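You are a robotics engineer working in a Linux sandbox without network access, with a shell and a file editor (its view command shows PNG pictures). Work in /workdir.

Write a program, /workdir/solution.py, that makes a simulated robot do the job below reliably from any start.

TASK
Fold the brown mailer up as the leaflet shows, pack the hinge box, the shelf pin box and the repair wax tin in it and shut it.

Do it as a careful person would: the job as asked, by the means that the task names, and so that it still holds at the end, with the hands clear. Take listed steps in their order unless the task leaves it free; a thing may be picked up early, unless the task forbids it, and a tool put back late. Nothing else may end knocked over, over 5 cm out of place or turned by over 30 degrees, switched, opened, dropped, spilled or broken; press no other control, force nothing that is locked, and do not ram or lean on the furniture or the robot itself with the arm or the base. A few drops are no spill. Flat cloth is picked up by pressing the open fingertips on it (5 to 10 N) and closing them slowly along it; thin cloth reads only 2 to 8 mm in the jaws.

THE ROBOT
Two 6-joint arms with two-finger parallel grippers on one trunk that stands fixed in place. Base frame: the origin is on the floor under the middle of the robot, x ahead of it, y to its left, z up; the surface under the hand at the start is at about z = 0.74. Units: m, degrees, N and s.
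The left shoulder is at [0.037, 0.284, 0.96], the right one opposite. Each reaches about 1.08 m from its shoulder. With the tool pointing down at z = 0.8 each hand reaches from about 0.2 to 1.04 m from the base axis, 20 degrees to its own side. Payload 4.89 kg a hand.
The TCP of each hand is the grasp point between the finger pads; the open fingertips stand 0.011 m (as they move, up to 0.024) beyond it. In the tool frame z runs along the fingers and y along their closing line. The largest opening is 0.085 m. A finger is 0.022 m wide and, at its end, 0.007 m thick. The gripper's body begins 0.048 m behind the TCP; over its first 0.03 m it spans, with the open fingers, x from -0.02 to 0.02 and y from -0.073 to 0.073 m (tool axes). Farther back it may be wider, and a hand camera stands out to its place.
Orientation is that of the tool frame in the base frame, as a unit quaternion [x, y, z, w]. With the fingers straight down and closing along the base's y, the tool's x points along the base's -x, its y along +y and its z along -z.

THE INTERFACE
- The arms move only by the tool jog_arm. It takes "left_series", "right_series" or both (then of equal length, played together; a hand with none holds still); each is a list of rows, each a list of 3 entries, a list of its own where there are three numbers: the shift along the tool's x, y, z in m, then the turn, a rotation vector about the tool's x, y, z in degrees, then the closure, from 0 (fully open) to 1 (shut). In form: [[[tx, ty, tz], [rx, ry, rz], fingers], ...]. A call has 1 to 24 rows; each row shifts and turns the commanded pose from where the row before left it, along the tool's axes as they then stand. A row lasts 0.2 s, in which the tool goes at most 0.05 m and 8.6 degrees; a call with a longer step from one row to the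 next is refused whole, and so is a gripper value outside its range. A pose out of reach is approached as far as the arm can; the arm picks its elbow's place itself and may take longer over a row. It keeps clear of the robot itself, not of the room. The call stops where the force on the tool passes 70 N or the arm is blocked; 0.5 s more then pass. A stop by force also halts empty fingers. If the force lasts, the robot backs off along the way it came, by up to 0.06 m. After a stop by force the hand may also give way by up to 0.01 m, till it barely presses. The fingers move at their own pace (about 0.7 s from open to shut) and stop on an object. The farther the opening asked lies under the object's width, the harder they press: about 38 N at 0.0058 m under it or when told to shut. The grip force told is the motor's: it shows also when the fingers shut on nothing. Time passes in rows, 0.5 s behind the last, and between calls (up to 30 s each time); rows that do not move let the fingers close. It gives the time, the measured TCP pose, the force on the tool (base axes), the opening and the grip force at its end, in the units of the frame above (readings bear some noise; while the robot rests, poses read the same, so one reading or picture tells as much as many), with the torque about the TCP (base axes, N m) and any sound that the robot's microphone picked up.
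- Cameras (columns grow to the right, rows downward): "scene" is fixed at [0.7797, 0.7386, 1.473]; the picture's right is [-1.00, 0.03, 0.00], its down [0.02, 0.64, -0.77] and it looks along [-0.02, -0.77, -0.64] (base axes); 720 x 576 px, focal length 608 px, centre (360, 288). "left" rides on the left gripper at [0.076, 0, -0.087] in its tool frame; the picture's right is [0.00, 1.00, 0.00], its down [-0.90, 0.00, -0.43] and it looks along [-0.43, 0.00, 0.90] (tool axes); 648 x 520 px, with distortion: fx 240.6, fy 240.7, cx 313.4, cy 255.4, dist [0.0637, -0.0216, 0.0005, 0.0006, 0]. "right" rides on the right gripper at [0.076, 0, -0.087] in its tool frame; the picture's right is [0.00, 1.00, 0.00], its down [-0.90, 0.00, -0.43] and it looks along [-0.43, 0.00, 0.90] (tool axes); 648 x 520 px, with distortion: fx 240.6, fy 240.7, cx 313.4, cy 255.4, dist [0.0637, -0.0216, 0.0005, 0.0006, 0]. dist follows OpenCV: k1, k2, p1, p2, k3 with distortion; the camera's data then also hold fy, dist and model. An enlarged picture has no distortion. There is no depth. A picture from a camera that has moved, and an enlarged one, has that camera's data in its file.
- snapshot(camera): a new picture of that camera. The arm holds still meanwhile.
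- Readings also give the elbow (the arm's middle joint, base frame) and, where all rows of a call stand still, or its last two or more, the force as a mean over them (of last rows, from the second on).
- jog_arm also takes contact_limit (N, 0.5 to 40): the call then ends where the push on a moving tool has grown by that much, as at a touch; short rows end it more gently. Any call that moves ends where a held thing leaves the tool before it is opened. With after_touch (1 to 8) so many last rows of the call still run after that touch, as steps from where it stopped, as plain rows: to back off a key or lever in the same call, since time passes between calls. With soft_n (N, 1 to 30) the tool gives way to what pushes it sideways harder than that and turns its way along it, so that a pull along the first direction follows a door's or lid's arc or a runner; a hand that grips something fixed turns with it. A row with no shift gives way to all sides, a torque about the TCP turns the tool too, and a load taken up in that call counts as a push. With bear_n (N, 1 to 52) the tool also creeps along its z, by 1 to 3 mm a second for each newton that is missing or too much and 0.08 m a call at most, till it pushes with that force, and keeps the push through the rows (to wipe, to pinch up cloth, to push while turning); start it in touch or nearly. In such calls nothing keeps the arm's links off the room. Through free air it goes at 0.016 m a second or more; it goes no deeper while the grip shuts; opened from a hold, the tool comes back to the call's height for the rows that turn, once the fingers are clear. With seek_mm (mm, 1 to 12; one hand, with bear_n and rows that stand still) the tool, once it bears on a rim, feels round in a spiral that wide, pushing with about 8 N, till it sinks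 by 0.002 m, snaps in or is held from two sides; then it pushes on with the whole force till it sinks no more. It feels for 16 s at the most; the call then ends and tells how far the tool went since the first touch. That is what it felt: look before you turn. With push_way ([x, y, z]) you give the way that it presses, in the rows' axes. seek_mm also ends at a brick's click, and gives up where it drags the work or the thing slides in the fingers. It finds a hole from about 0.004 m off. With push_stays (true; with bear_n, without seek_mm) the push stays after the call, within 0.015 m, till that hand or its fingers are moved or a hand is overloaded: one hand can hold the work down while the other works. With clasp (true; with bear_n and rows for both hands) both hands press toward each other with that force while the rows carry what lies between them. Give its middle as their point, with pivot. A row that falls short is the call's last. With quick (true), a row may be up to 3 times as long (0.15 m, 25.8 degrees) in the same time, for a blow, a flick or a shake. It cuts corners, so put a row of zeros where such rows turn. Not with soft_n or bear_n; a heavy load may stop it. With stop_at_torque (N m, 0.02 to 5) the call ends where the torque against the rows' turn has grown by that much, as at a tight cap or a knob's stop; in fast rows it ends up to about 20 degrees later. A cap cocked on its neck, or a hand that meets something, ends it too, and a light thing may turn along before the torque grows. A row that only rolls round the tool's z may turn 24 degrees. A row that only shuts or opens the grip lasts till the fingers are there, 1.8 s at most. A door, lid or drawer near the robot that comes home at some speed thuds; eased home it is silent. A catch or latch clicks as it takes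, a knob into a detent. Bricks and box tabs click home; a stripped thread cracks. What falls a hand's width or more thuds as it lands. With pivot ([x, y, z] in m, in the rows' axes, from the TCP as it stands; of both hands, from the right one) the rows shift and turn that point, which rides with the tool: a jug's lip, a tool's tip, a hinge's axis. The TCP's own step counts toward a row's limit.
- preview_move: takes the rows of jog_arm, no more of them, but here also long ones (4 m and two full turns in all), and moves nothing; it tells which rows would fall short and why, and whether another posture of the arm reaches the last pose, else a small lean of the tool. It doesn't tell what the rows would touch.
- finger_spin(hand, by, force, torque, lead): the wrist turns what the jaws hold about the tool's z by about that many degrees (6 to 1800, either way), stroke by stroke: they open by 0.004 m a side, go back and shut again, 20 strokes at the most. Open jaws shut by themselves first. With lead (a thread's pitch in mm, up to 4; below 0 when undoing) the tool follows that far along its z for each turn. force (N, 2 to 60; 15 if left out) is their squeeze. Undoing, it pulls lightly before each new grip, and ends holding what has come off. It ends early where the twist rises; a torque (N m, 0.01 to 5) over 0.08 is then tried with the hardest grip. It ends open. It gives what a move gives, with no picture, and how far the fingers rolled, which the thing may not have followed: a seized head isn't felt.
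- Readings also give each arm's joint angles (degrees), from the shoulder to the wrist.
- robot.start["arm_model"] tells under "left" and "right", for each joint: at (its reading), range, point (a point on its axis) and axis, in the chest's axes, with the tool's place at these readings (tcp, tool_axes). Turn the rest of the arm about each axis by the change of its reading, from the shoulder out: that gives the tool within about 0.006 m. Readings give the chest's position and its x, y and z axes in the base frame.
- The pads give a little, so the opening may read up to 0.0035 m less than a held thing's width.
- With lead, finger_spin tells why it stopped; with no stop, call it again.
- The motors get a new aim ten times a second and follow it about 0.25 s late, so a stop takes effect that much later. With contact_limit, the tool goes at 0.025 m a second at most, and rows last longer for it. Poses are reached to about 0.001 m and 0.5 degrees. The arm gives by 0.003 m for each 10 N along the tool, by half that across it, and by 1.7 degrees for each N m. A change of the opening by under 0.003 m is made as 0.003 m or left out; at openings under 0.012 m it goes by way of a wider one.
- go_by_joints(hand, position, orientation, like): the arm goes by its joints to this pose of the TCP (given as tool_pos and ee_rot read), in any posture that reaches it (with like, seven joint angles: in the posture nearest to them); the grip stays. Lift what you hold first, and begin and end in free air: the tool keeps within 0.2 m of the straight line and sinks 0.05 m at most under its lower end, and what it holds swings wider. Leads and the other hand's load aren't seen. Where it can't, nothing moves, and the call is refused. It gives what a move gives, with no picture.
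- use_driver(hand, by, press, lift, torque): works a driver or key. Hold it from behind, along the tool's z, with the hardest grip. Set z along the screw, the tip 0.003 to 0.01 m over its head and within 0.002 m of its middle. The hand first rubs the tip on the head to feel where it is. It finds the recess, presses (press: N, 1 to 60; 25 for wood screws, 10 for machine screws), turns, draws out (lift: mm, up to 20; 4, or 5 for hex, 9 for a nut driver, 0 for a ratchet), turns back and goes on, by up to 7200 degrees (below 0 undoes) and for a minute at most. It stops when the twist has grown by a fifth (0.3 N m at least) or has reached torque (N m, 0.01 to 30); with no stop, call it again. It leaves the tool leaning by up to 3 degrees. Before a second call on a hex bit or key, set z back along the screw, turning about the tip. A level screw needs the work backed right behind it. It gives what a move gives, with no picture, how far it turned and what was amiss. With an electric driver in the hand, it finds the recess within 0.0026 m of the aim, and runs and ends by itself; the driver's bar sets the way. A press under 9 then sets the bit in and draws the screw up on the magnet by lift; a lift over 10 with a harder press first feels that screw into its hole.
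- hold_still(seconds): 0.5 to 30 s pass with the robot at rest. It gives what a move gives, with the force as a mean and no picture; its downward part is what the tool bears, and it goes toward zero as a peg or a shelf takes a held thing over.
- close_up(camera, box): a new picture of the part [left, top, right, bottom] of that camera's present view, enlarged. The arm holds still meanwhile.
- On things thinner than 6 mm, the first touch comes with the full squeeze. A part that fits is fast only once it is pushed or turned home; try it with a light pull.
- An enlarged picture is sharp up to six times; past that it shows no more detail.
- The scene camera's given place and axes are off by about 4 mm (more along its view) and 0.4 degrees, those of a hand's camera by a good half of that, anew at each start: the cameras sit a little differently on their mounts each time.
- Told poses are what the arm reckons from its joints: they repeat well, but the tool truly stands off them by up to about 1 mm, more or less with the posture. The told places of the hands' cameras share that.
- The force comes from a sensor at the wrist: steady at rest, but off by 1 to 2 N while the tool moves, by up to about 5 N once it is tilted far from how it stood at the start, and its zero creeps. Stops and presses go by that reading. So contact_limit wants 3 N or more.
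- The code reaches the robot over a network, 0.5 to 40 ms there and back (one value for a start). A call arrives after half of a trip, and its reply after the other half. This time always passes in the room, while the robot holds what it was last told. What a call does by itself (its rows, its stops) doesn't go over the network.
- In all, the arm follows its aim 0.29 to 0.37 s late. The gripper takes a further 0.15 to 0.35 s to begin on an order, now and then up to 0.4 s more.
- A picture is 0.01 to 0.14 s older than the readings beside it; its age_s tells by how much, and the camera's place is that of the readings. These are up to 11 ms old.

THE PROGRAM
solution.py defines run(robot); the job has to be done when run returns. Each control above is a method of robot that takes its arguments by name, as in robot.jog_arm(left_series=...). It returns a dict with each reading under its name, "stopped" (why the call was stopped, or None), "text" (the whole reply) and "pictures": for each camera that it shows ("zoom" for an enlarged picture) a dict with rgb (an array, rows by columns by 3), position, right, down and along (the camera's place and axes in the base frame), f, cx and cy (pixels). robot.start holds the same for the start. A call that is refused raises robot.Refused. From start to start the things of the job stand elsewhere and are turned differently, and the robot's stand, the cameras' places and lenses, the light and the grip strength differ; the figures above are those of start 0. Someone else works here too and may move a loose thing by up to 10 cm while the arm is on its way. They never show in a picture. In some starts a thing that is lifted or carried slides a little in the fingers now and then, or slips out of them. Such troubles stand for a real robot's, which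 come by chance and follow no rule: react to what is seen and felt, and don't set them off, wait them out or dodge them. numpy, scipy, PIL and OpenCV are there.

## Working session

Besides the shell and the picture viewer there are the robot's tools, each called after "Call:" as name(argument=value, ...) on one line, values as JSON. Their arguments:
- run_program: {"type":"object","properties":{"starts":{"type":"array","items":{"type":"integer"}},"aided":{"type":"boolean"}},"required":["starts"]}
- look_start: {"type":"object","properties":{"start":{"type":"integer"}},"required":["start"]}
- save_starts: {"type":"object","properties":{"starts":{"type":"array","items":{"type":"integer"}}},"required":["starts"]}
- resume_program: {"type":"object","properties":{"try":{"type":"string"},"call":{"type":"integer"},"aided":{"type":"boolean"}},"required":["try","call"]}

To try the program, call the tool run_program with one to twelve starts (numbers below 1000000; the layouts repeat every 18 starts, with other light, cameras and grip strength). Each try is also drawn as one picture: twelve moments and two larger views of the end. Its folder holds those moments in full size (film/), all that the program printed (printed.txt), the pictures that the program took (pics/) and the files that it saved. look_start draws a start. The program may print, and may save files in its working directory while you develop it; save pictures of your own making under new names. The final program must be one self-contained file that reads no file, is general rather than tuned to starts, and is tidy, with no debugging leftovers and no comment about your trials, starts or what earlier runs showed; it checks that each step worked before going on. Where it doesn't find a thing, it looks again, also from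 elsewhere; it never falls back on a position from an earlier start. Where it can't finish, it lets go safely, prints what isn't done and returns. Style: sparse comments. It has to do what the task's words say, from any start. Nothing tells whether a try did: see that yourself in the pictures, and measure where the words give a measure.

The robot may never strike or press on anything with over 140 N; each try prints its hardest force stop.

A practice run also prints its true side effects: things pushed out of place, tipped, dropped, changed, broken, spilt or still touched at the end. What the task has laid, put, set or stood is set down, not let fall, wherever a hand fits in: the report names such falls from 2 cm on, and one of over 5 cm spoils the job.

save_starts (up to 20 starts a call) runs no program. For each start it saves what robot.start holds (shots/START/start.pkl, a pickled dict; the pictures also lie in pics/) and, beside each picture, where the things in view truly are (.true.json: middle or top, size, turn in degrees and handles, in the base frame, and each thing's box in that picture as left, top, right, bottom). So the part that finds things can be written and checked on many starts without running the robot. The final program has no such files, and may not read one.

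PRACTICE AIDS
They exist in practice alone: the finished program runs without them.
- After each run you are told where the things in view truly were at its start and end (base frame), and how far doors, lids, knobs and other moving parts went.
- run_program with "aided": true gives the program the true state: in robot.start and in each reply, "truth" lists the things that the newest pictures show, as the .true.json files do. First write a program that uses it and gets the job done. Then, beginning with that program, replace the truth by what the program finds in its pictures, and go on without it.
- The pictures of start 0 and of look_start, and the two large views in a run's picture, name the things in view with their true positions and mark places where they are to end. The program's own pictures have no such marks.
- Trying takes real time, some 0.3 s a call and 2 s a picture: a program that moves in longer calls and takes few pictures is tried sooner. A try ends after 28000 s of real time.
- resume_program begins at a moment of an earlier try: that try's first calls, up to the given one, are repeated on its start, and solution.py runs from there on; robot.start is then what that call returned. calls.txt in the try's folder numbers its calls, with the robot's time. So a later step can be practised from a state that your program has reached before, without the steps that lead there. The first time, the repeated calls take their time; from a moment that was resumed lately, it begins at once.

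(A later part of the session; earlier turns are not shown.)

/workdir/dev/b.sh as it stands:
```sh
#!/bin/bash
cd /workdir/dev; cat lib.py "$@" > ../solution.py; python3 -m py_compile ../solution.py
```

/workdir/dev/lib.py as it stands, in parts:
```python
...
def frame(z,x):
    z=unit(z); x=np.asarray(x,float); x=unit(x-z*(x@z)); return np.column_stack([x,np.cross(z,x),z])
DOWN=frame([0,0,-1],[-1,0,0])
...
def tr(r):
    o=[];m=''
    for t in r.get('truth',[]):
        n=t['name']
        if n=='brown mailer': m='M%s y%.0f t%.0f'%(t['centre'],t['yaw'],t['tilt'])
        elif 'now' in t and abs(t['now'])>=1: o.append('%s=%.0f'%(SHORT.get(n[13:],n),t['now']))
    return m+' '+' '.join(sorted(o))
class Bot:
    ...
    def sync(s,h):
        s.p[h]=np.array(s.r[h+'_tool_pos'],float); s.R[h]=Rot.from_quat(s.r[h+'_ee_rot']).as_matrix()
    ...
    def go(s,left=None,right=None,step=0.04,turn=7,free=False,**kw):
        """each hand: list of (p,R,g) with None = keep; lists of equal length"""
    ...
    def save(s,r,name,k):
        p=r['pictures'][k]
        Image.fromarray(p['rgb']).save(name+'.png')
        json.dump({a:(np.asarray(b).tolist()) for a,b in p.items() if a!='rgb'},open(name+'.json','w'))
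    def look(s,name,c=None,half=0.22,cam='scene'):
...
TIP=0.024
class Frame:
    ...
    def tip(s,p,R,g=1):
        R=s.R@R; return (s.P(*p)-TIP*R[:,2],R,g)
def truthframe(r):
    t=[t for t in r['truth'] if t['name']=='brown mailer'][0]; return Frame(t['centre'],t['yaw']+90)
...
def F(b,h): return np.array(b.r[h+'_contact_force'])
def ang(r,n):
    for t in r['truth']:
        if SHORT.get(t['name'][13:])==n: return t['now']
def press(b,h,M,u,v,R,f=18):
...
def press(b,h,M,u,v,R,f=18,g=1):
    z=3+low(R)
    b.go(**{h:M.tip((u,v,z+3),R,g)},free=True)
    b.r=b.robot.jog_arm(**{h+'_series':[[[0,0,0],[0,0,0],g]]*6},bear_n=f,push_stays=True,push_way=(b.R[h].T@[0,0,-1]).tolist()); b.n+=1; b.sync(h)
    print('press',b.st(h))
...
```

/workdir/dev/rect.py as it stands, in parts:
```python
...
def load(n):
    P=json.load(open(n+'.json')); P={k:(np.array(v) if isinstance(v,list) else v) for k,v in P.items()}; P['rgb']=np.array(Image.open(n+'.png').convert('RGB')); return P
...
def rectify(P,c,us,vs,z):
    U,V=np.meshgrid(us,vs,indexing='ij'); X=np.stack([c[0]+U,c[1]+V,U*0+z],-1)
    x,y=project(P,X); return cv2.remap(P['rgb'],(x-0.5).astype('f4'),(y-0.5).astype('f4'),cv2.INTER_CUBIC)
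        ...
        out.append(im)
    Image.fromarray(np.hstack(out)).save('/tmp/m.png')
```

Call:
run_program(starts=[0], aided=true)

```text
start 0: the program ran to its end; ended at 53 s after 44 calls; force stops 0; side effects: none; picture: runs/010_start0/film.png
truly, at the start (base frame, m): brown mailer middle [0.694, -0.069, 0.741], turned -90.0 degrees; hinge box middle [0.736, -0.416, 0.749], turned -179.0 degrees; brown mailer inside top [0.698, -0.069, 0.743], turned -90.0 degrees; shelf pin box middle [0.815, -0.347, 0.748], turned -83.0 degrees; repair wax tin middle [0.722, 0.277, 0.748], turned -57.0 degrees; brown mailer left inner wall middle [0.695, 0.131, 0.741], turned to 0.0 degrees (shut 90.0, open 0.0); brown mailer left wall top middle [0.695, 0.095, 0.741], turned to 0.0 degrees (shut 90.0, open 0.0); brown mailer left outer wall middle [0.695, 0.058, 0.741], turned to -0.0 degrees (shut 90.0, open 0.0); brown mailer left front ear middle [0.608, 0.045, 0.741], turned to -0.0 degrees (shut 90.0, open 0.0); brown mailer left back ear middle [0.781, 0.045, 0.741], turned to 0.0 degrees (shut 90.0, open 0.0); brown mailer front wall middle [0.607, -0.069, 0.741], turned to -0.0 degrees (shut 90.0, open 0.0); brown mailer right inner wall middle [0.694, -0.269, 0.741], turned to 0.0 degrees (shut 90.0, open 0.0); brown mailer left lid wing middle [0.868, 0.038, 0.741], turned to 0.0 degrees (shut 90.0, open 0.0); brown mailer right wall top middle [0.694, -0.233, 0.741], turned to 0.0 degrees (shut 90.0, open 0.0); brown mailer back wall middle [0.782, -0.069, 0.741], turned to -0.0 degrees (shut 90.0, open 0.0); brown mailer right outer wall middle [0.694, -0.196, 0.741], turned to -0.0 degrees (shut 90.0, open 0.0)
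truly, at the end (base frame, m): brown mailer middle [0.746, -0.025, 0.741], turned -92.0 degrees; hinge box middle [0.736, -0.416, 0.749], turned -179.0 degrees; brown mailer inside top [0.75, -0.025, 0.743], turned -92.0 degrees; shelf pin box middle [0.815, -0.347, 0.748], turned -83.0 degrees; repair wax tin middle [0.722, 0.277, 0.748], turned -57.0 degrees; brown mailer left back ear middle [0.836, 0.086, 0.742], turned to 0.0 degrees (shut 90.0, open 0.0); brown mailer left inner wall middle [0.753, 0.175, 0.742], turned to -0.0 degrees (shut 90.0, open 0.0); brown mailer left wall top middle [0.751, 0.139, 0.742], turned to -0.0 degrees (shut 90.0, open 0.0); brown mailer left outer wall middle [0.75, 0.102, 0.742], turned to 0.0 degrees (shut 90.0, open 0.0); brown mailer left lid wing middle [0.922, 0.076, 0.742], turned to 0.0 degrees (shut 90.0, open 0.0); brown mailer left front ear middle [0.664, 0.092, 0.742], turned to 0.0 degrees (shut 90.0, open 0.0); brown mailer back wall middle [0.833, -0.028, 0.741], turned to -0.0 degrees (shut 90.0, open 0.0); brown mailer lid middle [0.919, -0.031, 0.742], turned to 0.0 degrees (shut 90.0, open 0.0); brown mailer tuck flap middle [1.001, -0.033, 0.742], turned to 0.0 degrees (shut 90.0, open 0.0); brown mailer front wall middle [0.658, -0.022, 0.742], turned to 0.0 degrees (shut 90.0, open 0.0); brown mailer right back ear middle [0.828, -0.141, 0.742], turned to 0.0 degrees (shut 90.0, open 0.0)
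truly, parts that move: brown mailer left inner wall turns from 90 (shut) to 0 (open) degrees: 0 at the start, 0 to 0 on the way, -0 at the end; brown mailer left wall top turns from 90 (shut) to 0 (open) degrees: 0 at the start, 0 to 0 on the way, -0 at the end; brown mailer left outer wall turns from 90 (shut) to 0 (open) degrees: -0 at the start, -0 to -0 on the way, 0 at the end; brown mailer left front ear turns from 90 (shut) to 0 (open) degrees: -0 at the start, -0 to -0 on the way, 0 at the end; brown mailer left back ear turns from 90 (shut) to 0 (open) degrees: 0 at the start, 0 to 0 on the way, 0 at the end; brown mailer front wall turns from 90 (shut) to 0 (open) degrees: -0 at the start, -0 to -0 on the way, 0 at the end; brown mailer right inner wall turns from 90 (shut) to 0 (open) degrees: 0 at the start, 0 to 0 on the way, 0 at the end; brown mailer left lid wing turns from 90 (shut) to 0 (open) degrees: 0 at the start, 0 to 0 on the way, 0 at the end
closed
[ 0.9  0.4 26.6] F[-3.   1.8  9.3] M[0.694, -0.069, 0.741] y-90 t0 
[ 1.  12.9 26.5] F[-1.1 -4.3  8.5] M[0.695, -0.059, 0.741] y-90 t0 
[15.1 15.1 26.7] F[-4.2 -0.2 10.2] M[0.706, -0.058, 0.741] y-90 t0 
[16.1 15.7 52.4] F[ 0.9  0.1 -0.5] M[0.707, -0.058, 0.741] y-90 t0 
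open
[-0.4 -0.4 13.4] F[-2.1  0.3  8.5] M[0.707, -0.058, 0.741] y-90 t0 
[ 0.1 13.5 13.3] F[ 0.2 -2.5  7.4] M[0.707, -0.047, 0.741] y-91 t0 
[13.8 13.9 12.8] F[-2.9  0.   6.2] M[0.72, -0.046, 0.741] y-91 t0 
[15.9 14.6 12.7] F[1.5 0.5 6.1] M[0.72, -0.046, 0.741] y-91 t0 
  ! 13 left stopped in row 4 (left hand): the held thing left the tool; the commanded pose is now the measured one [ 0.0011 -0.0005  0.005 ]
[15.6 14.2 13.7] F[ 0.2 -0.1  1.1] M[0.72, -0.046, 0.741] y-91 t0 
[16.2 14.3 43.1] F[ 0.3 -0.2 -1.3] M[0.72, -0.046, 0.742] y-91 t0 
tilt
[ 0.2 10.5 25.5] F[-1.8  1.2  7. ] M[0.72, -0.046, 0.741] y-91 t0 
[ 0.4 23.8 25.7] F[-0.5 -2.9  6.8] M[0.721, -0.036, 0.741] y-91 t0 
[14.6 24.6 25.7] F[-2.6 -0.7  7.8] M[0.732, -0.036, 0.741] y-91 t0 
[15.1 24.4 51.5] F[0.1 0.  0. ] M[0.733, -0.036, 0.742] y-91 t0 
tiltx
[-8.   0.7 29. ] F[-2.   2.  10.6] M[0.733, -0.036, 0.741] y-91 t0 
[-7.7 13.3 28.8] F[-1.  -3.8 10.5] M[0.734, -0.026, 0.741] y-92 t0 
[ 5.9 15.1 28.8] F[-5.8  0.6 12.5] M[0.745, -0.025, 0.741] y-92 t0 
[ 7.1 15.6 53.4] F[0.  0.8 0.4] M[0.746, -0.025, 0.741] y-92 t0 
closed
[113.7 218.2  23.8] F[-3.3  1.7  9.8] M[0.746, -0.025, 0.741] y-92 t0 
[113.9 230.9  23.9] F[ 0.  -6.  10.3] M[0.746, -0.025, 0.741] y-92 t0 
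[115.2 206.1  23.9] F[0.3 5.8 9.8] M[0.746, -0.025, 0.741] y-92 t0 
open
[114.3 216.9  10.8] F[-3.  -0.4  8.8] M[0.746, -0.025, 0.741] y-92 t0 
[115.  230.7  10.6] F[ 0.2 -5.2  7.9] M[0.746, -0.025, 0.741] y-92 t0 
[115.2 205.8  10.1] F[-0.5  5.5  7.7] M[0.746, -0.025, 0.741] y-92 t0 
  ! 38 left stopped in row 3 (left hand): the held thing left the tool; the commanded pose is now the measured one [-0.0008  0.0002 -0.01  ]
tilt
[113.7 227.7  23.3] F[-0.2 -0.4  7.7] M[0.746, -0.025, 0.741] y-92 t0 
[113.8 240.3  23.4] F[ 0.2 -4.1  7.7] M[0.746, -0.025, 0.741] y-92 t0 
[114.  214.7  23.3] F[-0.3  5.8  9.2] M[0.746, -0.025, 0.741] y-92 t0
```

```bash
cd /workdir; head -12 $(ls -d runs/* | tail -1)/printed.txt
```

```text
closed
[ 0.9  0.4 26.6] F[-3.   1.8  9.3] M[0.694, -0.069, 0.741] y-90 t0 
[ 1.  12.9 26.5] F[-1.1 -4.3  8.5] M[0.695, -0.059, 0.741] y-90 t0 
[15.1 15.1 26.7] F[-4.2 -0.2 10.2] M[0.706, -0.058, 0.741] y-90 t0 
[16.1 15.7 52.4] F[ 0.9  0.1 -0.5] M[0.707, -0.058, 0.741] y-90 t0 
open
[-0.4 -0.4 13.4] F[-2.1  0.3  8.5] M[0.707, -0.058, 0.741] y-90 t0 
[ 0.1 13.5 13.3] F[ 0.2 -2.5  7.4] M[0.707, -0.047, 0.741] y-91 t0 
[13.8 13.9 12.8] F[-2.9  0.   6.2] M[0.72, -0.046, 0.741] y-91 t0 
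[15.9 14.6 12.7] F[1.5 0.5 6.1] M[0.72, -0.046, 0.741] y-91 t0 
  ! 13 left stopped in row 4 (left hand): the held thing left the tool; the commanded pose is now the measured one [ 0.0011 -0.0005  0.005 ]
[15.6 14.2 13.7] F[ 0.2 -0.1  1.1] M[0.72, -0.046, 0.741] y-91 t0 
```

```bash
cd /workdir/dev; cat > top.py <<'E'
from rect import *
out=[]
us=np.arange(1.35,0.45,-0.003); vs=np.arange(0.7,-0.62,-0.003)
for s in range(18):
    im=None
    for c in ['scene']:
        P=load(f'../shots/{s}/pics/000_{c}'); im=rectify(P,(0,0),us,vs,0.74).copy()
    for u in np.arange(0.5,1.35,0.1):
        r=int(round((1.35-u)/0.003)); im[r,::5]=(255,0,0); cv2.putText(im,'%.1f'%u,(0,r),0,0.35,(255,255,0))
    for v in np.arange(-0.6,0.7,0.1):
        r=int(round((0.7-v)/0.003)); im[::(2 if abs(v)<.01 else 5),r]=(255,0,0)
    cv2.putText(im,str(s),(400,20),0,0.6,(0,255,0),2)
    out.append(im)
out+= [out[0]*0]*2
Image.fromarray(np.vstack([np.hstack(out[i*4:i*4+4]) for i in range(5)])).save('/tmp/m.png')
E
python3 top.py
```

```text
(no output)
```

View /tmp/m.png

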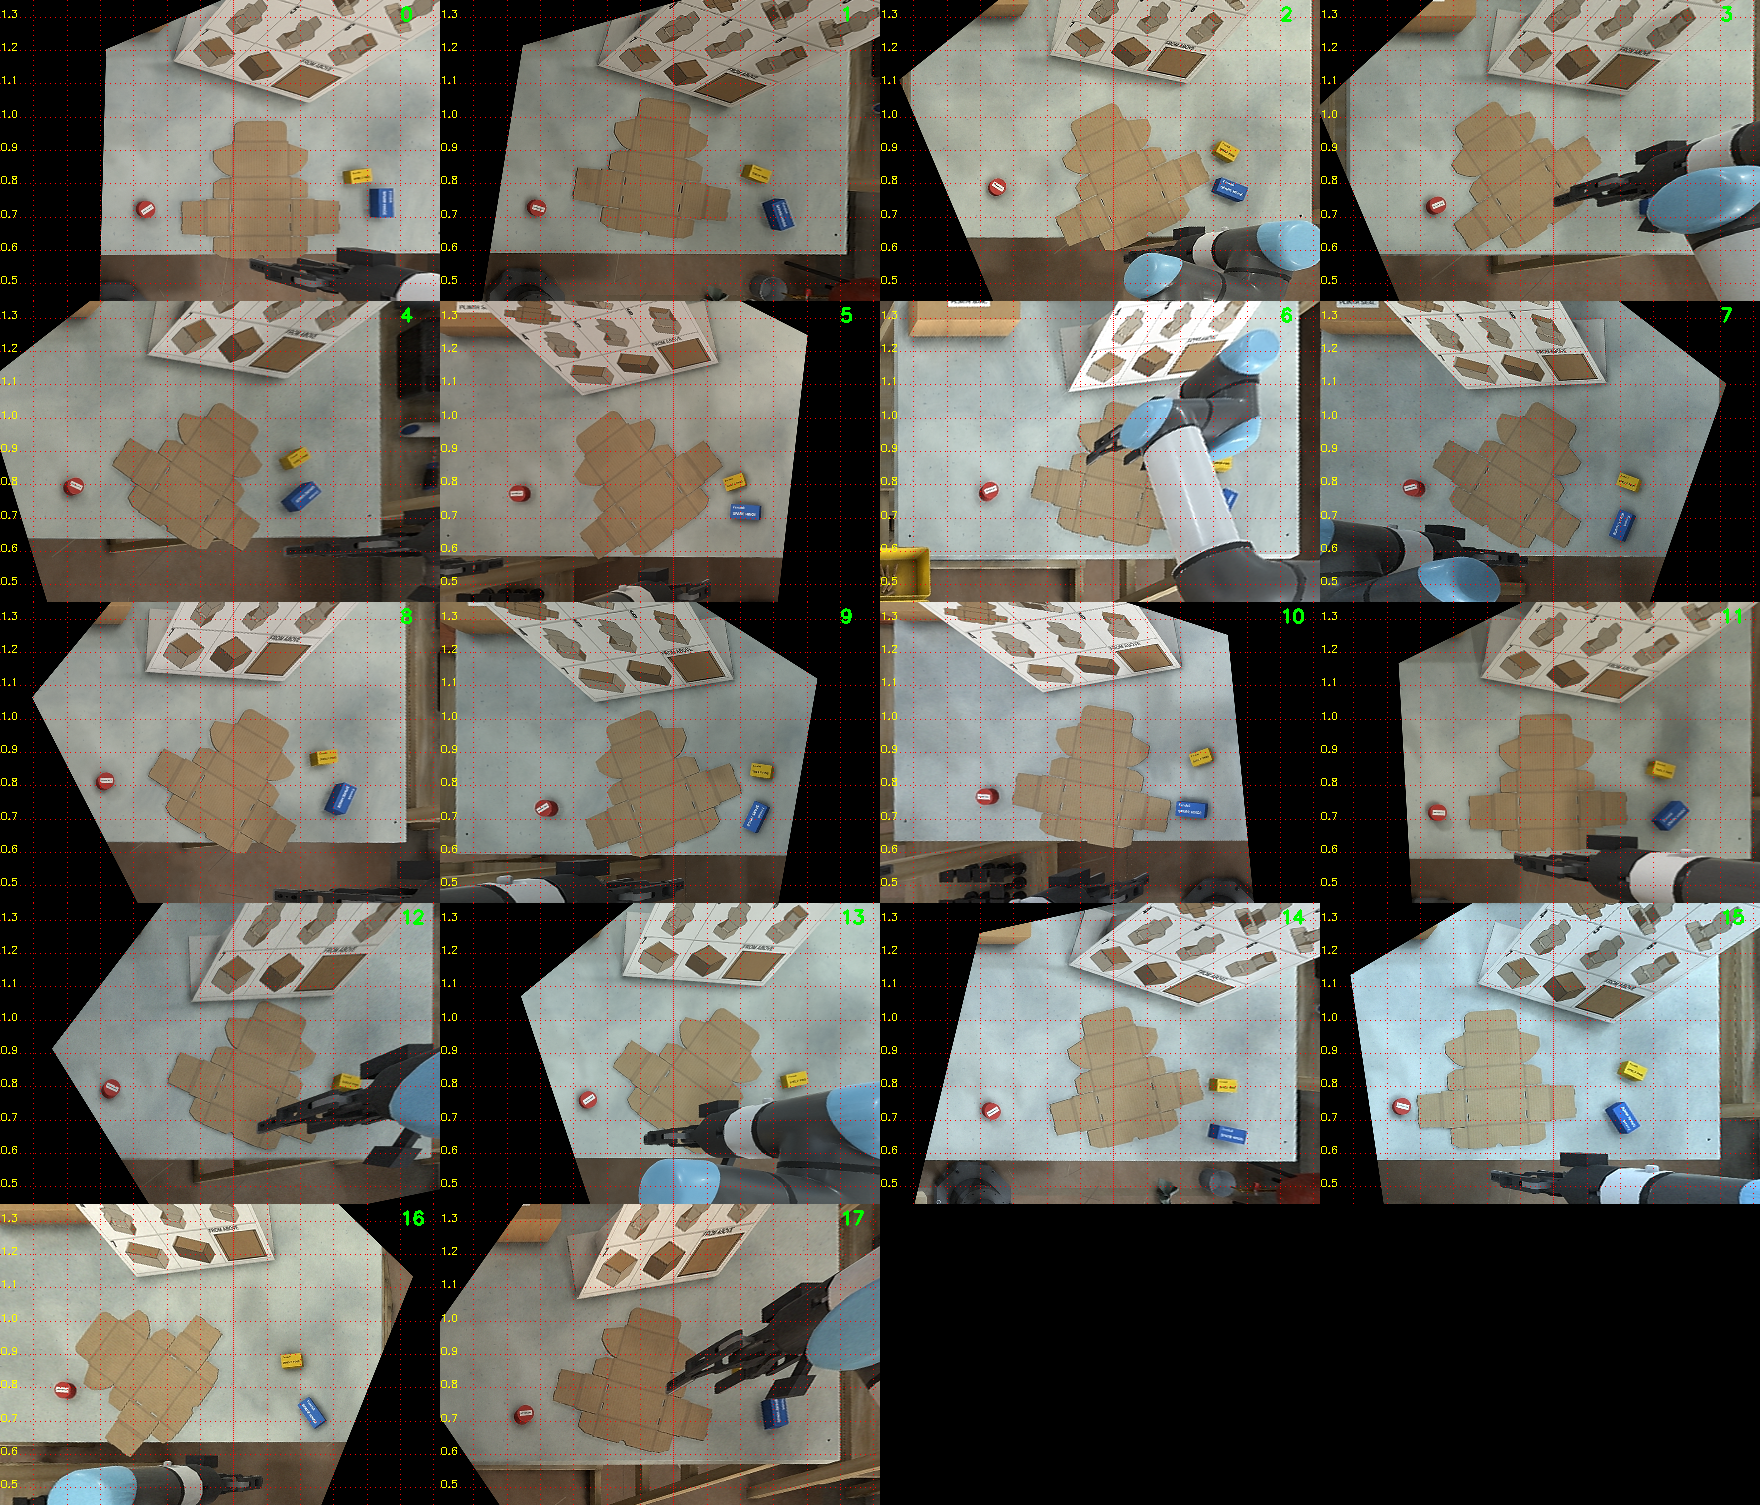

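```bash
cd /workdir/dev; cat > kin.py <<'E'
import numpy as np, pickle
from scipy.spatial.transform import Rotation as Rot
from PIL import Image, ImageDraw
AM=pickle.load(open('/workdir/shots/0/start.pkl','rb'))['arm_model']
J=[0,1,3,4,5,6]
class Kin:
    def __init__(s,h):
        m=AM[h]; s.at=np.array(m['at'])[J]; s.rng=np.array(m['range'])[J]
        s.pt=np.array(m['point'])[J]+[0,0,0.96]; s.ax=np.array(m['axis'])[J]; s.ax/=np.linalg.norm(s.ax,axis=1)[:,None]
        s.tcp=np.array(m['tcp'])+[0,0,0.96]; s.R0=Rot.from_matrix(np.array(m['tool_axes']).T).as_matrix(); s.q=s.at.copy()
    def fk(s,q):
        R=np.eye(3); t=np.zeros(3); P=[];A=[]
        for i in range(6):
            p=R@s.pt[i]+t; a=R@s.ax[i]; P.append(p);A.append(a)
            Q=Rot.from_rotvec(a*np.radians(q[i]-s.at[i])).as_matrix(); R=Q@R; t=Q@(t-p)+p
        return R@s.tcp+t,R@s.R0,np.array(P),np.array(A)
    def ik(s,p,R,it=40):
        q=s.q.copy()
        for _ in range(it):
            x,Q,P,A=s.fk(q); e=np.r_[p-x,0.3*Rot.from_matrix(R@Q.T).as_rotvec()]
            if np.linalg.norm(e)<2e-5: break
            Jm=np.vstack([np.cross(A,x-P).T,0.3*A.T]); d=np.degrees(Jm.T@np.linalg.solve(Jm@Jm.T+1e-5*np.eye(6),e))
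            q=np.clip(q+d*min(1,15/np.abs(d).max()),s.rng[:,0],s.rng[:,1])
        s.q=q; return np.linalg.norm(e)
    def capsules(s):
        x,R,P,A=s.fk(s.q); z=R[:,2]; wc=x-0.242*z
        a1=(P[4]-P[3]); a1/=np.linalg.norm(a1); a2=(wc-P[4]); a2/=np.linalg.norm(a2)
        return {'upper':(P[1]+(P[1]-P[0])*0,P[2]+ (P[1]-P[0])*0+(P[4]-P[3]),0.058),'fore':(P[2],P[3],0.042),'w1':(P[3]-0.015*a1,P[4],0.042),'w2':(P[4]-0.02*a2,wc,0.042),'w3':(wc-0.02*z,x-0.11*z,0.042)}
def ext(w): return 11+(np.sqrt(57.15**2-(w/2-4.9)**2)-43.0)*13/13.9
def gripper_boxes(g):
    """hexahedra in the tool frame, mm, origin at TCP"""
    w=85*(1-g); a=w/2; e=ext(w); out=[]
    def seg(z0,y0,z1,y1,x0,x1,sg):
        return np.array([[sx*x,sg*y,z] for z,ys,x in((z0,y0,x0),(z1,y1,x1)) for sx in(-1,1) for y in ys])
    ko=np.interp(a,[0,42.5],[61,69]); kz=np.interp(a,[0,42.5],[-64,-86])
    for sg in(-1,1):
        out.append(seg(e,(a,a+7),e-18,(a,a+8),11,11,sg))
        out.append(seg(e-18,(a,a+8),e-38,(a,a+17),11,12,sg))
        out.append(seg(e-38,(a+2,a+17),e-50,(a+2,a+32),15,19.5,sg))
        out.append(seg(e-50,(a+2,a+32),kz,(10,ko),19.5,19.5,sg))
        out.append(seg(kz,(10,ko),-95,(10,45),19.5,19.5,sg))
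    def box(lo,hi): return np.array([[x,y,z] for z in(hi[2],lo[2]) for x in(lo[0],hi[0]) for y in(lo[1],hi[1])])
    out.append(box((-20,-30,-78),(20,30,-48))); out.append(box((-33,-37,-125),(33,37,-78)))
    c=box((-14,-22,-28),(14,22,2))@Rot.from_rotvec([0,-np.radians(25.5),0]).as_matrix().T+[76,0,-87]; out.append(c)
    out.append(box((35,-6,-128),(75,6,-108))); out.append(box((-58,-20,-150),(-33,20,-105)))
    return out
def hexpts(H,n=5):
    t=np.linspace(0,1,n); a,b,c=[m.ravel() for m in np.meshgrid(t,t,t)]; keep=(a%1==0)|(b%1==0)|(c%1==0); a,b,c=a[keep],b[keep],c[keep]
    W=np.stack([(a if i&4 else 1-a)*(b if i&2 else 1-b)*(c if i&1 else 1-c) for i in range(8)],1); return W@H
_c={}
def gripper_pts(g):
    k=round(g,2)
    if k not in _c:
        L=[hexpts(H,7) for H in gripper_boxes(k)]; _c[k]=(np.vstack(L),np.concatenate([[i]*len(l) for i,l in enumerate(L)]))
    return _c[k]
def rot(axis,deg): return Rot.from_rotvec(np.asarray(axis,float)*np.radians(deg)).as_matrix()
def panels():
    P={'base':(None,None,None,[(-54,-93),(54,-93),(54,93),(-54,93)]),
       'F':('base',(-54,0),(0,1,0),[(-54,-90),(-121,-90),(-121,90),(-54,90)]),
       'B':('base',(54,0),(0,-1,0),[(54,-90),(121,-90),(121,90),(54,90)]),
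       'lid':('B',(121,0),(0,-1,0),[(121,-82),(226,-82),(226,82),(121,82)]),
       'T':('lid',(226,0),(0,-1,0),[(226,-77),(270,-77),(282,-71),(286,-60),(286,60),(282,71),(270,77),(226,77)])}
    for n,s in(('L',1),('R',-1)):
        ax=(s,0,0); f=lambda L:[(u,s*v) for u,v in L]
        P[n+'o']=('base',(0,s*93),ax,f([(-55.5,93),(-55.5,160),(55.5,160),(55.5,93)]))
        P[n+'t']=(n+'o',(0,s*160),ax,f([(-52,160),(-52,167),(52,167),(52,160)]))
        P[n+'i']=(n+'t',(0,s*167),ax,f([(-52,167),(-48.5,231),(48.5,231),(52,167)]))
        ear=[(56,90),(56,135),(59,138),(105,138),(118,116),(120,90)]
        P[n+'be']=('B',(0,s*90),ax,f(ear)); P[n+'fe']=('F',(0,s*90),ax,f([(-u,v) for u,v in ear]))
        P[n+'w']=('lid',(0,s*82),ax,f([(122,82),(131,104),(146,122),(165,138),(197,138),(218,82)]))
    return P
PAN=panels()
def mailer(ang):
    T={}
    for n,(par,h,ax,poly) in PAN.items():
        if par is None: T[n]=(np.eye(3),np.zeros(3)); continue
        R,t=T[par]; Q=rot(ax,ang.get(n,0)); h=np.array([*h,1.5]); T[n]=(R@Q,R@(h-Q@h)+t)
    return T
def panel_dist(n,T,X):
    R,t=T[n]; L=(X-t)@R; poly=np.array(PAN[n][3],float); q=L[:,:2]
    d=np.full(len(X),1e9); sg=[]
    for a,b in zip(poly,np.roll(poly,-1,0)):
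        e=b-a; k=np.clip((q-a)@e/(e@e),0,1); d=np.minimum(d,np.linalg.norm(q-a-k[:,None]*e,axis=1)); sg.append(e[0]*(q-a)[:,1]-e[1]*(q-a)[:,0]>0)
    sg=np.array(sg); d[sg.all(0)|(~sg).all(0)]=0
    return np.hypot(d,np.maximum(np.abs(L[:,2]-1.5)-1.5,0))
def segdist(a,b,X):
    e=b-a; k=np.clip((X-a)@e/(e@e),0,1); return np.linalg.norm(X-a-k[:,None]*e,axis=1)
def render(items,name,views=((200,25),(270,5),(180,89)),c=(0,0,80),sc=1.0,S=(620,560)):
    W=Image.new('RGB',(S[0]*len(views),S[1]),'white')
    for i,(az,el) in enumerate(views):
        im=Image.new('RGB',S,'white'); D=ImageDraw.Draw(im); az,el=np.radians([az,el])
        v=np.array([np.cos(az)*np.cos(el),np.sin(az)*np.cos(el),np.sin(el)]); r=np.array([-np.sin(az),np.cos(az),0]); u=np.cross(v,r)
        for poly,col in sorted(items,key=lambda x:x[0].mean(0)@v+(-1e3 if x[0][:,2].max()<3.1 else 0)):
            n=np.cross(poly[1]-poly[0],poly[2]-poly[0]); n=n/(np.linalg.norm(n)+1e-9); k=0.65+0.35*abs(n@np.array([.3,.5,.8]))
            D.polygon([(S[0]/2+sc*(p-c)@r,S[1]/2-sc*(p-c)@u) for p in poly],fill=tuple(int(x*k) for x in col),outline=(40,40,40))
        W.paste(im,(S[0]*i,0))
    W.save(name)
FACES=[(0,1,3,2),(4,5,7,6),(0,1,5,4),(2,3,7,6),(0,2,6,4),(1,3,7,5)]
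def scene_items(ang,hands,kins,c):
    it=[];T=mailer(ang)
    for n in PAN: it.append((np.array([[*p,1.5] for p in PAN[n][3]])@T[n][0].T+T[n][1],(215,170,110)))
    for h,(p,R,g) in hands.items():
        col=(110,150,230) if h=='left' else (120,210,130)
        for H in gripper_boxes(g):
            X=H@R.T+(p-c)*1000
            it+=[(X[list(f)],col) for f in FACES]
        for k,(a,b,r) in kins[h].capsules().items():
            if k=='upper': continue
            a,b=(a-c)*1000,(b-c)*1000; e=(b-a)/np.linalg.norm(b-a); a=a-e*(r*700 if k!='fore' else 0); x=np.cross(e,[.3,.5,.81]); x/=np.linalg.norm(x); y=np.cross(e,x)
            ring=np.array([r*1000*(x*np.cos(t)+y*np.sin(t)) for t in np.linspace(0,2*np.pi,9)])
            it+=[(np.array([a+ring[i],a+ring[i+1],b+ring[i+1],b+ring[i]]),col) for i in range(8)]+[(a+ring[:8],col),(b+ring[:8],col)]
    return it
def clearance(ang,hands,kins,c):
    """min distances in mm: hand bodies (not the pads) to panels, table and the other hand"""
    from scipy.spatial import cKDTree
    T=mailer(ang); out={}; pts={}
    for h,(p,R,g) in hands.items():
        X,idx=gripper_pts(g); X=X@R.T+(p-c)*1000; pts[h]=X; pad=np.isin(idx,(0,5))
        for n in PAN:
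            d=panel_dist(n,T,X); out[h[0],n,'body']=d[~pad].min(); out[h[0],n,'pad']=d[pad].min()
        out[h[0],'table','body']=X[~pad,2].min()
        caps=kins[h].capsules()
        out[h[0],'table','arm']=min((min(a[2],b[2])-r-0.74)*1000 for k,(a,b,r) in caps.items())
        PP=np.vstack([np.array([[*q,1.5] for q in PAN[n][3]])@T[n][0].T+T[n][1] for n in PAN])/1000+c
        out[h[0],'card','arm']=min((segdist(a,b,PP).min()-r)*1000 for k,(a,b,r) in caps.items())
        out[h[0],'self','fore']=(segdist(*caps['fore'][:2],X/1000+c).min()-0.042)*1000
    if len(hands)==2:
        d=cKDTree(pts['left']).query(pts['right'])[0].min()
        for h,o in(('left','right'),('right','left')):
            for a,b,r in kins[h].capsules().values():
                d=min(d,(segdist(a,b,pts[o]/1000+c).min()-r)*1000)
                for a2,b2,r2 in kins[o].capsules().values(): d=min(d,(segdist(a,b,np.linspace(a2,b2,12)).min()-r-r2)*1000)
        out['both','hands','']=d
    return out
E
cat > t1.py <<'E'
from kin import *
np.set_printoptions(precision=0,suppress=True,linewidth=200)
def tool(az,tilt,cam):
    a=np.array([np.sin(np.radians(tilt))*np.cos(np.radians(az)),np.sin(np.radians(tilt))*np.sin(np.radians(az)),np.cos(np.radians(tilt))])
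    z=-a; x=np.asarray(cam,float); x=x-z*(x@z); x/=np.linalg.norm(x); return np.column_stack([x,np.cross(z,x),z])
def reach(h,c,p,R,g=1):
    k=Kin(h); x0,R0=k.fk(k.q)[:2]; x=c+np.array(p)/1000-R[:,2]*ext(85*(1-g))/1000; rv=Rot.from_matrix(R@R0.T).as_rotvec()
    for t in np.linspace(0,1,15): e=k.ik(x0+(x-x0)*t,Rot.from_rotvec(rv*t).as_matrix()@R0)
    return k,e,(x,R,g)
if __name__=='__main__':
  for c in ([0.665,0,0.74],[0.725,0.16,0.74],[0.725,-0.07,0.74]):
    c=np.array(c); print(c*1000)
    for name,h,p,R in [('holdB','left',(-40,72,12),tool(120,60,(0,0,1))),('holdB2','left',(-40,72,12),tool(120,60,(-1,0,0))),('holdF','left',(25,60,10),tool(90,55,(-1,0,0))),
        ('tuckedge','right',(245,-85,0),tool(-90,5,(-1,0,0))),('tuckedge','right',(245,-85,0),tool(-170,30,(-1,0,0))),('under','right',(190,-70,30),tool(-90,60,(-1,0,0))),('behind','right',(70,-60,110),tool(-70,60,(-1,0,0))),('behind','right',(70,-60,110),tool(-60,50,(0,0,1))),('behind','right',(70,-60,110),tool(-70,40,(1,0,0)))]:
        k,e,pose=reach(h,c,p,R); cl=clearance({},{h:pose},{h:k},c)
        print('  ',name,'err %.4f'%e,k.q,'table %.0f %.0f self %.0f'%(cl[h[0],'table','arm'],cl[h[0],'table','body'],cl[h[0],'self','fore']))
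E
python3 t1.py
```

```text
[665.   0. 740.]
   holdB err 0.0000 [  2.  54. 121. 217.  43. 141.] table 22 11 self 158
   holdB2 err 0.0000 [  2.  54. 121. 217.  43.  35.] table 22 1 self 182
   holdF err 0.0000 [  1.  50.  98. 149.  35.   1.] table 45 11 self 188
   tuckedge err 0.0000 [ 12.  75.  26. 101.  85.  12.] table 92 17 self 129
   tuckedge err 0.0000 [ 14.  62.  66. 158.  92.  15.] table 74 9 self 120
   under err 0.0000 [ -1.  64.  64. 126.  30.  -2.] table 55 21 self 190
   behind err 0.0000 [  1.  51.  69.  90.  35. -25.] table 135 99 self 181
   behind err 0.0000 [ 4. 52. 60. 85. 47. 52.] table 154 113 self 172
   behind err 0.0072 [  5.  46.  72. 106.  52. 175.] table 162 117 self 150
[725. 160. 740.]
   holdB err 0.0000 [-17.  50. 119. 191.  33. 116.] table 37 11 self 166
   holdB2 err 0.0000 [-17.  50. 119. 191.  33.   9.] table 37 1 self 193
   holdF err 0.0000 [-13.  50.  89. 122.  37. -21.] table 45 11 self 180
   tuckedge err 0.8569 [ 20.  51. 117. -66.  86.  19.] table 42 17 self 489
   tuckedge err 0.0000 [ 23.  89.   9. 127.  96.  23.] table 74 9 self 115
   under err 0.0000 [ 10.  84.  25. 125.  31.  19.] table 55 21 self 194
   behind err 0.0000 [12. 66. 42. 94. 31. -6.] table 135 99 self 188
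   behind err 0.0000 [14. 74. 20. 75. 43. 66.] table 154 113 self 172
   behind err 0.0772 [ 16.  63.  40. 100.  50. 175.] table 162 117 self 156
[725. -70. 740.]
   holdB err 0.0000 [  9.  58. 106. 211.  48. 149.] table 14 11 self 151
   holdB2 err 0.0000 [  9.  58. 106. 211.  48.  42.] table 14 1 self 175
   holdF err 0.0000 [  6.  58.  82. 149.  36.  11.] table 45 11 self 191
   tuckedge err 0.1280 [ 7. 87.  2. 86. 85.  7.] table 76 17 self 128
   tuckedge err 0.0000 [  8.  66.  57. 153.  89.  10.] table 74 9 self 123
   under err 0.0000 [ -6.  70.  47. 108.  30. -11.] table 55 21 self 187
   behind err 0.0000 [ -4.  58.  54.  76.  38. -32.] table 135 99 self 178
   behind err 0.0000 [-1. 60. 44. 72. 49. 46.] table 154 113 self 172
   behind err 0.0000 [ -0.  51.  60.  95.  53. 170.] table 162 117 self 147
```

```bash
cd /workdir/dev; cat >> lib.py <<'E'
def tool(az,tilt,cam):
    a=np.array([np.sin(np.radians(tilt))*np.cos(np.radians(az)),np.sin(np.radians(tilt))*np.sin(np.radians(az)),np.cos(np.radians(tilt))])
    return frame(-a,cam)
E
cat > e6.py <<'E'
def run(robot):
    b=Bot(robot); M=Frame([0.6945,-0.069],0)
    def s(h='right'): return '%s F%s %s'%(((np.array(b.r[h+'_tool_pos'])+TIP*b.R[h][:,2]-M.c)*1000).round(1),F(b,h)-f0,tr(b.r))
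    RL=tool(90,25,(-1,0,0))
    RR=tool(-90,0,(0,1,0))
    b.go(left=M.tip((0,-10,60),RL),right=M.tip((0,-255,60),RR),free=True)
    press(b,'left',M,0,-10,RL,25)
    # right chain, narrow side, bear
    b.go(right=M.tip((0,-248,5),RR),free=True); f0=F(b,'right')
    b.go(right=M.tip((0,-248,-1.5),RR)); print(s())
    b.go(right=M.tip((0,-240.5,-1.5),RR),step=0.003); print(s())
    def P(a,t,r=138):
        R=tool(-90,t,(0,1,0.5)); e=np.array([0,-93-r*np.cos(np.radians(a)),r*np.sin(np.radians(a))])
        return M.tip(e-11*R[:,0],R)
    a0=0
    for a in (4,8,14,20,30,40):
        wp=[P(x,0) for x in np.linspace(a0,a,4)[1:]]
        d=P(a0,0)[0]
        rows=[(w[0]-d+b.p['right'],w[1],1) for w in wp]
        b.go(right=rows,step=0.004,bear_n=4,push_way=(b.R['right'].T@[0,np.cos(np.radians(a)),-np.sin(np.radians(a))]).tolist()); b.sync('right'); a0=a; print(a,s())
    b.go(right=(b.p['right']+[0,-0.06,0],),step=0.01); print(s())
    b.look('a',M.P(0,-100,40),0.2)
    # seesaw
    b.go(left=M.tip((0,-10,40),RL),right=M.tip((100,-255,100),DOWN),free=True)
    M=truthframe(b.r)
    press(b,'left',M,0,-10,RL,10); b.go(left=(b.p['left']+[-0.025,0,0],),step=0.005); b.go(left=(b.p['left']+[0,0,0.03],),free=True)
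    M=truthframe(b.r); print(tr(b.r))
    b.go(left=[M.tip((-112,35,30),DOWN),M.tip((-112,35,6),DOWN)],free=True); f0=F(b,'left')
    for w in (1,-1,-3,-6,-1,6):
        b.go(left=M.tip((-112,35,w),DOWN),step=0.002); print(s('left'))
E
./b.sh e6.py
```

```text
(no output)
```

Call:
run_program(starts=[0], aided=true)

```text
start 0: the program ran to its end; ended at 40 s after 26 calls; force stops 0; side effects: none; picture: runs/011_start0/film.png
truly, at the start (base frame, m): brown mailer middle [0.694, -0.069, 0.741], turned -90.0 degrees; hinge box middle [0.736, -0.416, 0.749], turned -179.0 degrees; brown mailer inside top [0.698, -0.069, 0.743], turned -90.0 degrees; shelf pin box middle [0.815, -0.347, 0.748], turned -83.0 degrees; repair wax tin middle [0.722, 0.277, 0.748], turned -57.0 degrees; brown mailer left inner wall middle [0.695, 0.131, 0.741], turned to 0.0 degrees (shut 90.0, open 0.0); brown mailer left wall top middle [0.695, 0.095, 0.741], turned to 0.0 degrees (shut 90.0, open 0.0); brown mailer left outer wall middle [0.695, 0.058, 0.741], turned to -0.0 degrees (shut 90.0, open 0.0); brown mailer left front ear middle [0.608, 0.045, 0.741], turned to -0.0 degrees (shut 90.0, open 0.0); brown mailer left back ear middle [0.781, 0.045, 0.741], turned to 0.0 degrees (shut 90.0, open 0.0); brown mailer front wall middle [0.607, -0.069, 0.741], turned to -0.0 degrees (shut 90.0, open 0.0); brown mailer right inner wall middle [0.694, -0.269, 0.741], turned to 0.0 degrees (shut 90.0, open 0.0); brown mailer left lid wing middle [0.868, 0.038, 0.741], turned to 0.0 degrees (shut 90.0, open 0.0); brown mailer right wall top middle [0.694, -0.233, 0.741], turned to 0.0 degrees (shut 90.0, open 0.0); brown mailer back wall middle [0.782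, -0.069, 0.741], turned to -0.0 degrees (shut 90.0, open 0.0); brown mailer right outer wall middle [0.694, -0.196, 0.741], turned to -0.0 degrees (shut 90.0, open 0.0)
truly, at the end (base frame, m): brown mailer middle [0.676, -0.07, 0.742], turned -90.0 degrees; hinge box middle [0.736, -0.416, 0.749], turned -179.0 degrees; brown mailer inside top [0.68, -0.07, 0.744], turned -90.0 degrees; shelf pin box middle [0.815, -0.347, 0.748], turned -83.0 degrees; repair wax tin middle [0.722, 0.277, 0.748], turned -57.0 degrees; brown mailer front wall middle [0.589, -0.07, 0.742], turned to -1.3 degrees (shut 90.0, open 0.0); brown mailer left front ear middle [0.59, 0.044, 0.742], turned to 0.1 degrees (shut 90.0, open 0.0); brown mailer left outer wall middle [0.676, 0.057, 0.742], turned to -0.0 degrees (shut 90.0, open 0.0); brown mailer right front ear middle [0.589, -0.184, 0.742], turned to 0.0 degrees (shut 90.0, open 0.0); brown mailer left wall top middle [0.676, 0.094, 0.742], turned to -0.0 degrees (shut 90.0, open 0.0); brown mailer right inner wall middle [0.675, -0.27, 0.742], turned to 0.2 degrees (shut 90.0, open 0.0); brown mailer right back ear middle [0.762, -0.184, 0.742], turned to 0.0 degrees (shut 90.0, open 0.0); brown mailer right wall top middle [0.675, -0.234, 0.742], turned to -0.0 degrees (shut 90.0, open 0.0); brown mailer right lid wing middle [0.849, -0.177, 0.742], turned to 0.0 degrees (shut 90.0, open 0.0); brown mailer right outer wall middle [0.675, -0.197, 0.742], turned to 0.1 degrees (shut 90.0, open 0.0); brown mailer left inner wall middle [0.676, 0.13, 0.742], turned to -0.0 degrees (shut 90.0, open 0.0)
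truly, parts that move: brown mailer left inner wall turns from 90 (shut) to 0 (open) degrees: 0 at the start, 0 to 0 on the way, -0 at the end; brown mailer left wall top turns from 90 (shut) to 0 (open) degrees: 0 at the start, 0 to 0 on the way, -0 at the end; brown mailer left outer wall turns from 90 (shut) to 0 (open) degrees: -0 at the start, -0 to -0 on the way, -0 at the end; brown mailer left front ear turns from 90 (shut) to 0 (open) degrees: -0 at the start, -0 to 0.1 on the way, 0.1 at the end; brown mailer left back ear turns from 90 (shut) to 0 (open) degrees: 0 at the start, 0 to 0 on the way, 0 at the end; brown mailer front wall turns from 90 (shut) to 0 (open) degrees: -0 at the start, -3.4 to -0 on the way, -1.3 at the end; brown mailer right inner wall turns from 90 (shut) to 0 (open) degrees: 0 at the start, 0 to 7.5 on the way, 0.2 at the end; brown mailer left lid wing turns from 90 (shut) to 0 (open) degrees: 0 at the start, 0 to 0 on the way, 0 at the end
press l p[ 0.6949 -0.0681  0.7648] F[-6.9  3.  25.1] w0.0000
[  -0.4 -248.    -0.1] F[-0.2 -0.1  2.4] M[0.695, -0.069, 0.741] y-90 t0 
[  -0.2 -243.3   -0.1] F[ 0.2 -8.5  3.4] M[0.695, -0.069, 0.741] y-90 t0 
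4 [  -0.2 -243.     7.7] F[ 1.5 -4.7 -0.4] M[0.695, -0.069, 0.741] y-90 t0 Ri=1 Ro=2 Rt=1
8 [  -0.3 -242.    17.8] F[-0.2 -4.7  0. ] M[0.695, -0.069, 0.741] y-90 t0 Ri=4 Ro=4 Rt=4
14 [  -0.4 -238.8   32.2] F[-0.7 -4.1  0.7] M[0.695, -0.069, 0.741] y-90 t0 Ri=8 Ro=6 Rt=8
20 [  -0.4 -231.9   45.7] F[ 0.   0.  -0.8] M[0.695, -0.069, 0.741] y-90 t0 
  ! 11 right None [-0.0002  0.0094 -0.006 ]
30 [  -0.8 -212.4   61.5] F[0.8 0.  0.1] M[0.695, -0.069, 0.741] y-90 t0 
  ! 12 right None [ 0.0004  0.009  -0.0075]
40 [  -0.4 -189.6   73.7] F[-0.1 -0.1 -0.6] M[0.695, -0.069, 0.741] y-90 t0 
[   0.1 -248.9   73.3] F[ 0.1  0.1 -0.1] M[0.695, -0.069, 0.741] y-90 t0 
[14 a] M[0.695, -0.069, 0.741] y-90 t0 
  ! 15 left None [ 0.0004 -0.0009 -0.0139]
press l p[ 0.6947 -0.0691  0.7654] F[-2.7  0.3 10.4] w0.0000
M[0.676, -0.07, 0.742] y-90 t0 
[-111.3   35.1    2.7] F[-1.1  0.4  2.7] M[0.676, -0.07, 0.742] y-90 t0 
[-111.3   35.1    2.3] F[-1.9  1.3  5.6] M[0.676, -0.07, 0.742] y-90 t0 F=-2
[-111.6   34.9    1.2] F[-3.6  2.   8.3] M[0.675, -0.07, 0.75] y-90 t4 F=-3
[-111.4   35.    -3.3] F[-2.6  1.1  6.4] M[0.66, -0.07, 0.791] y-90 t32 F=-3
[-111.7   34.8    2.1] F[-2.6  2.1  6.7] M[0.676, -0.07, 0.743] y-90 t0 F=-3
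[-111.6   35.2    6.5] F[ 0.3  0.9 -0.7] M[0.676, -0.07, 0.742] y-90 t0 F=-1
```

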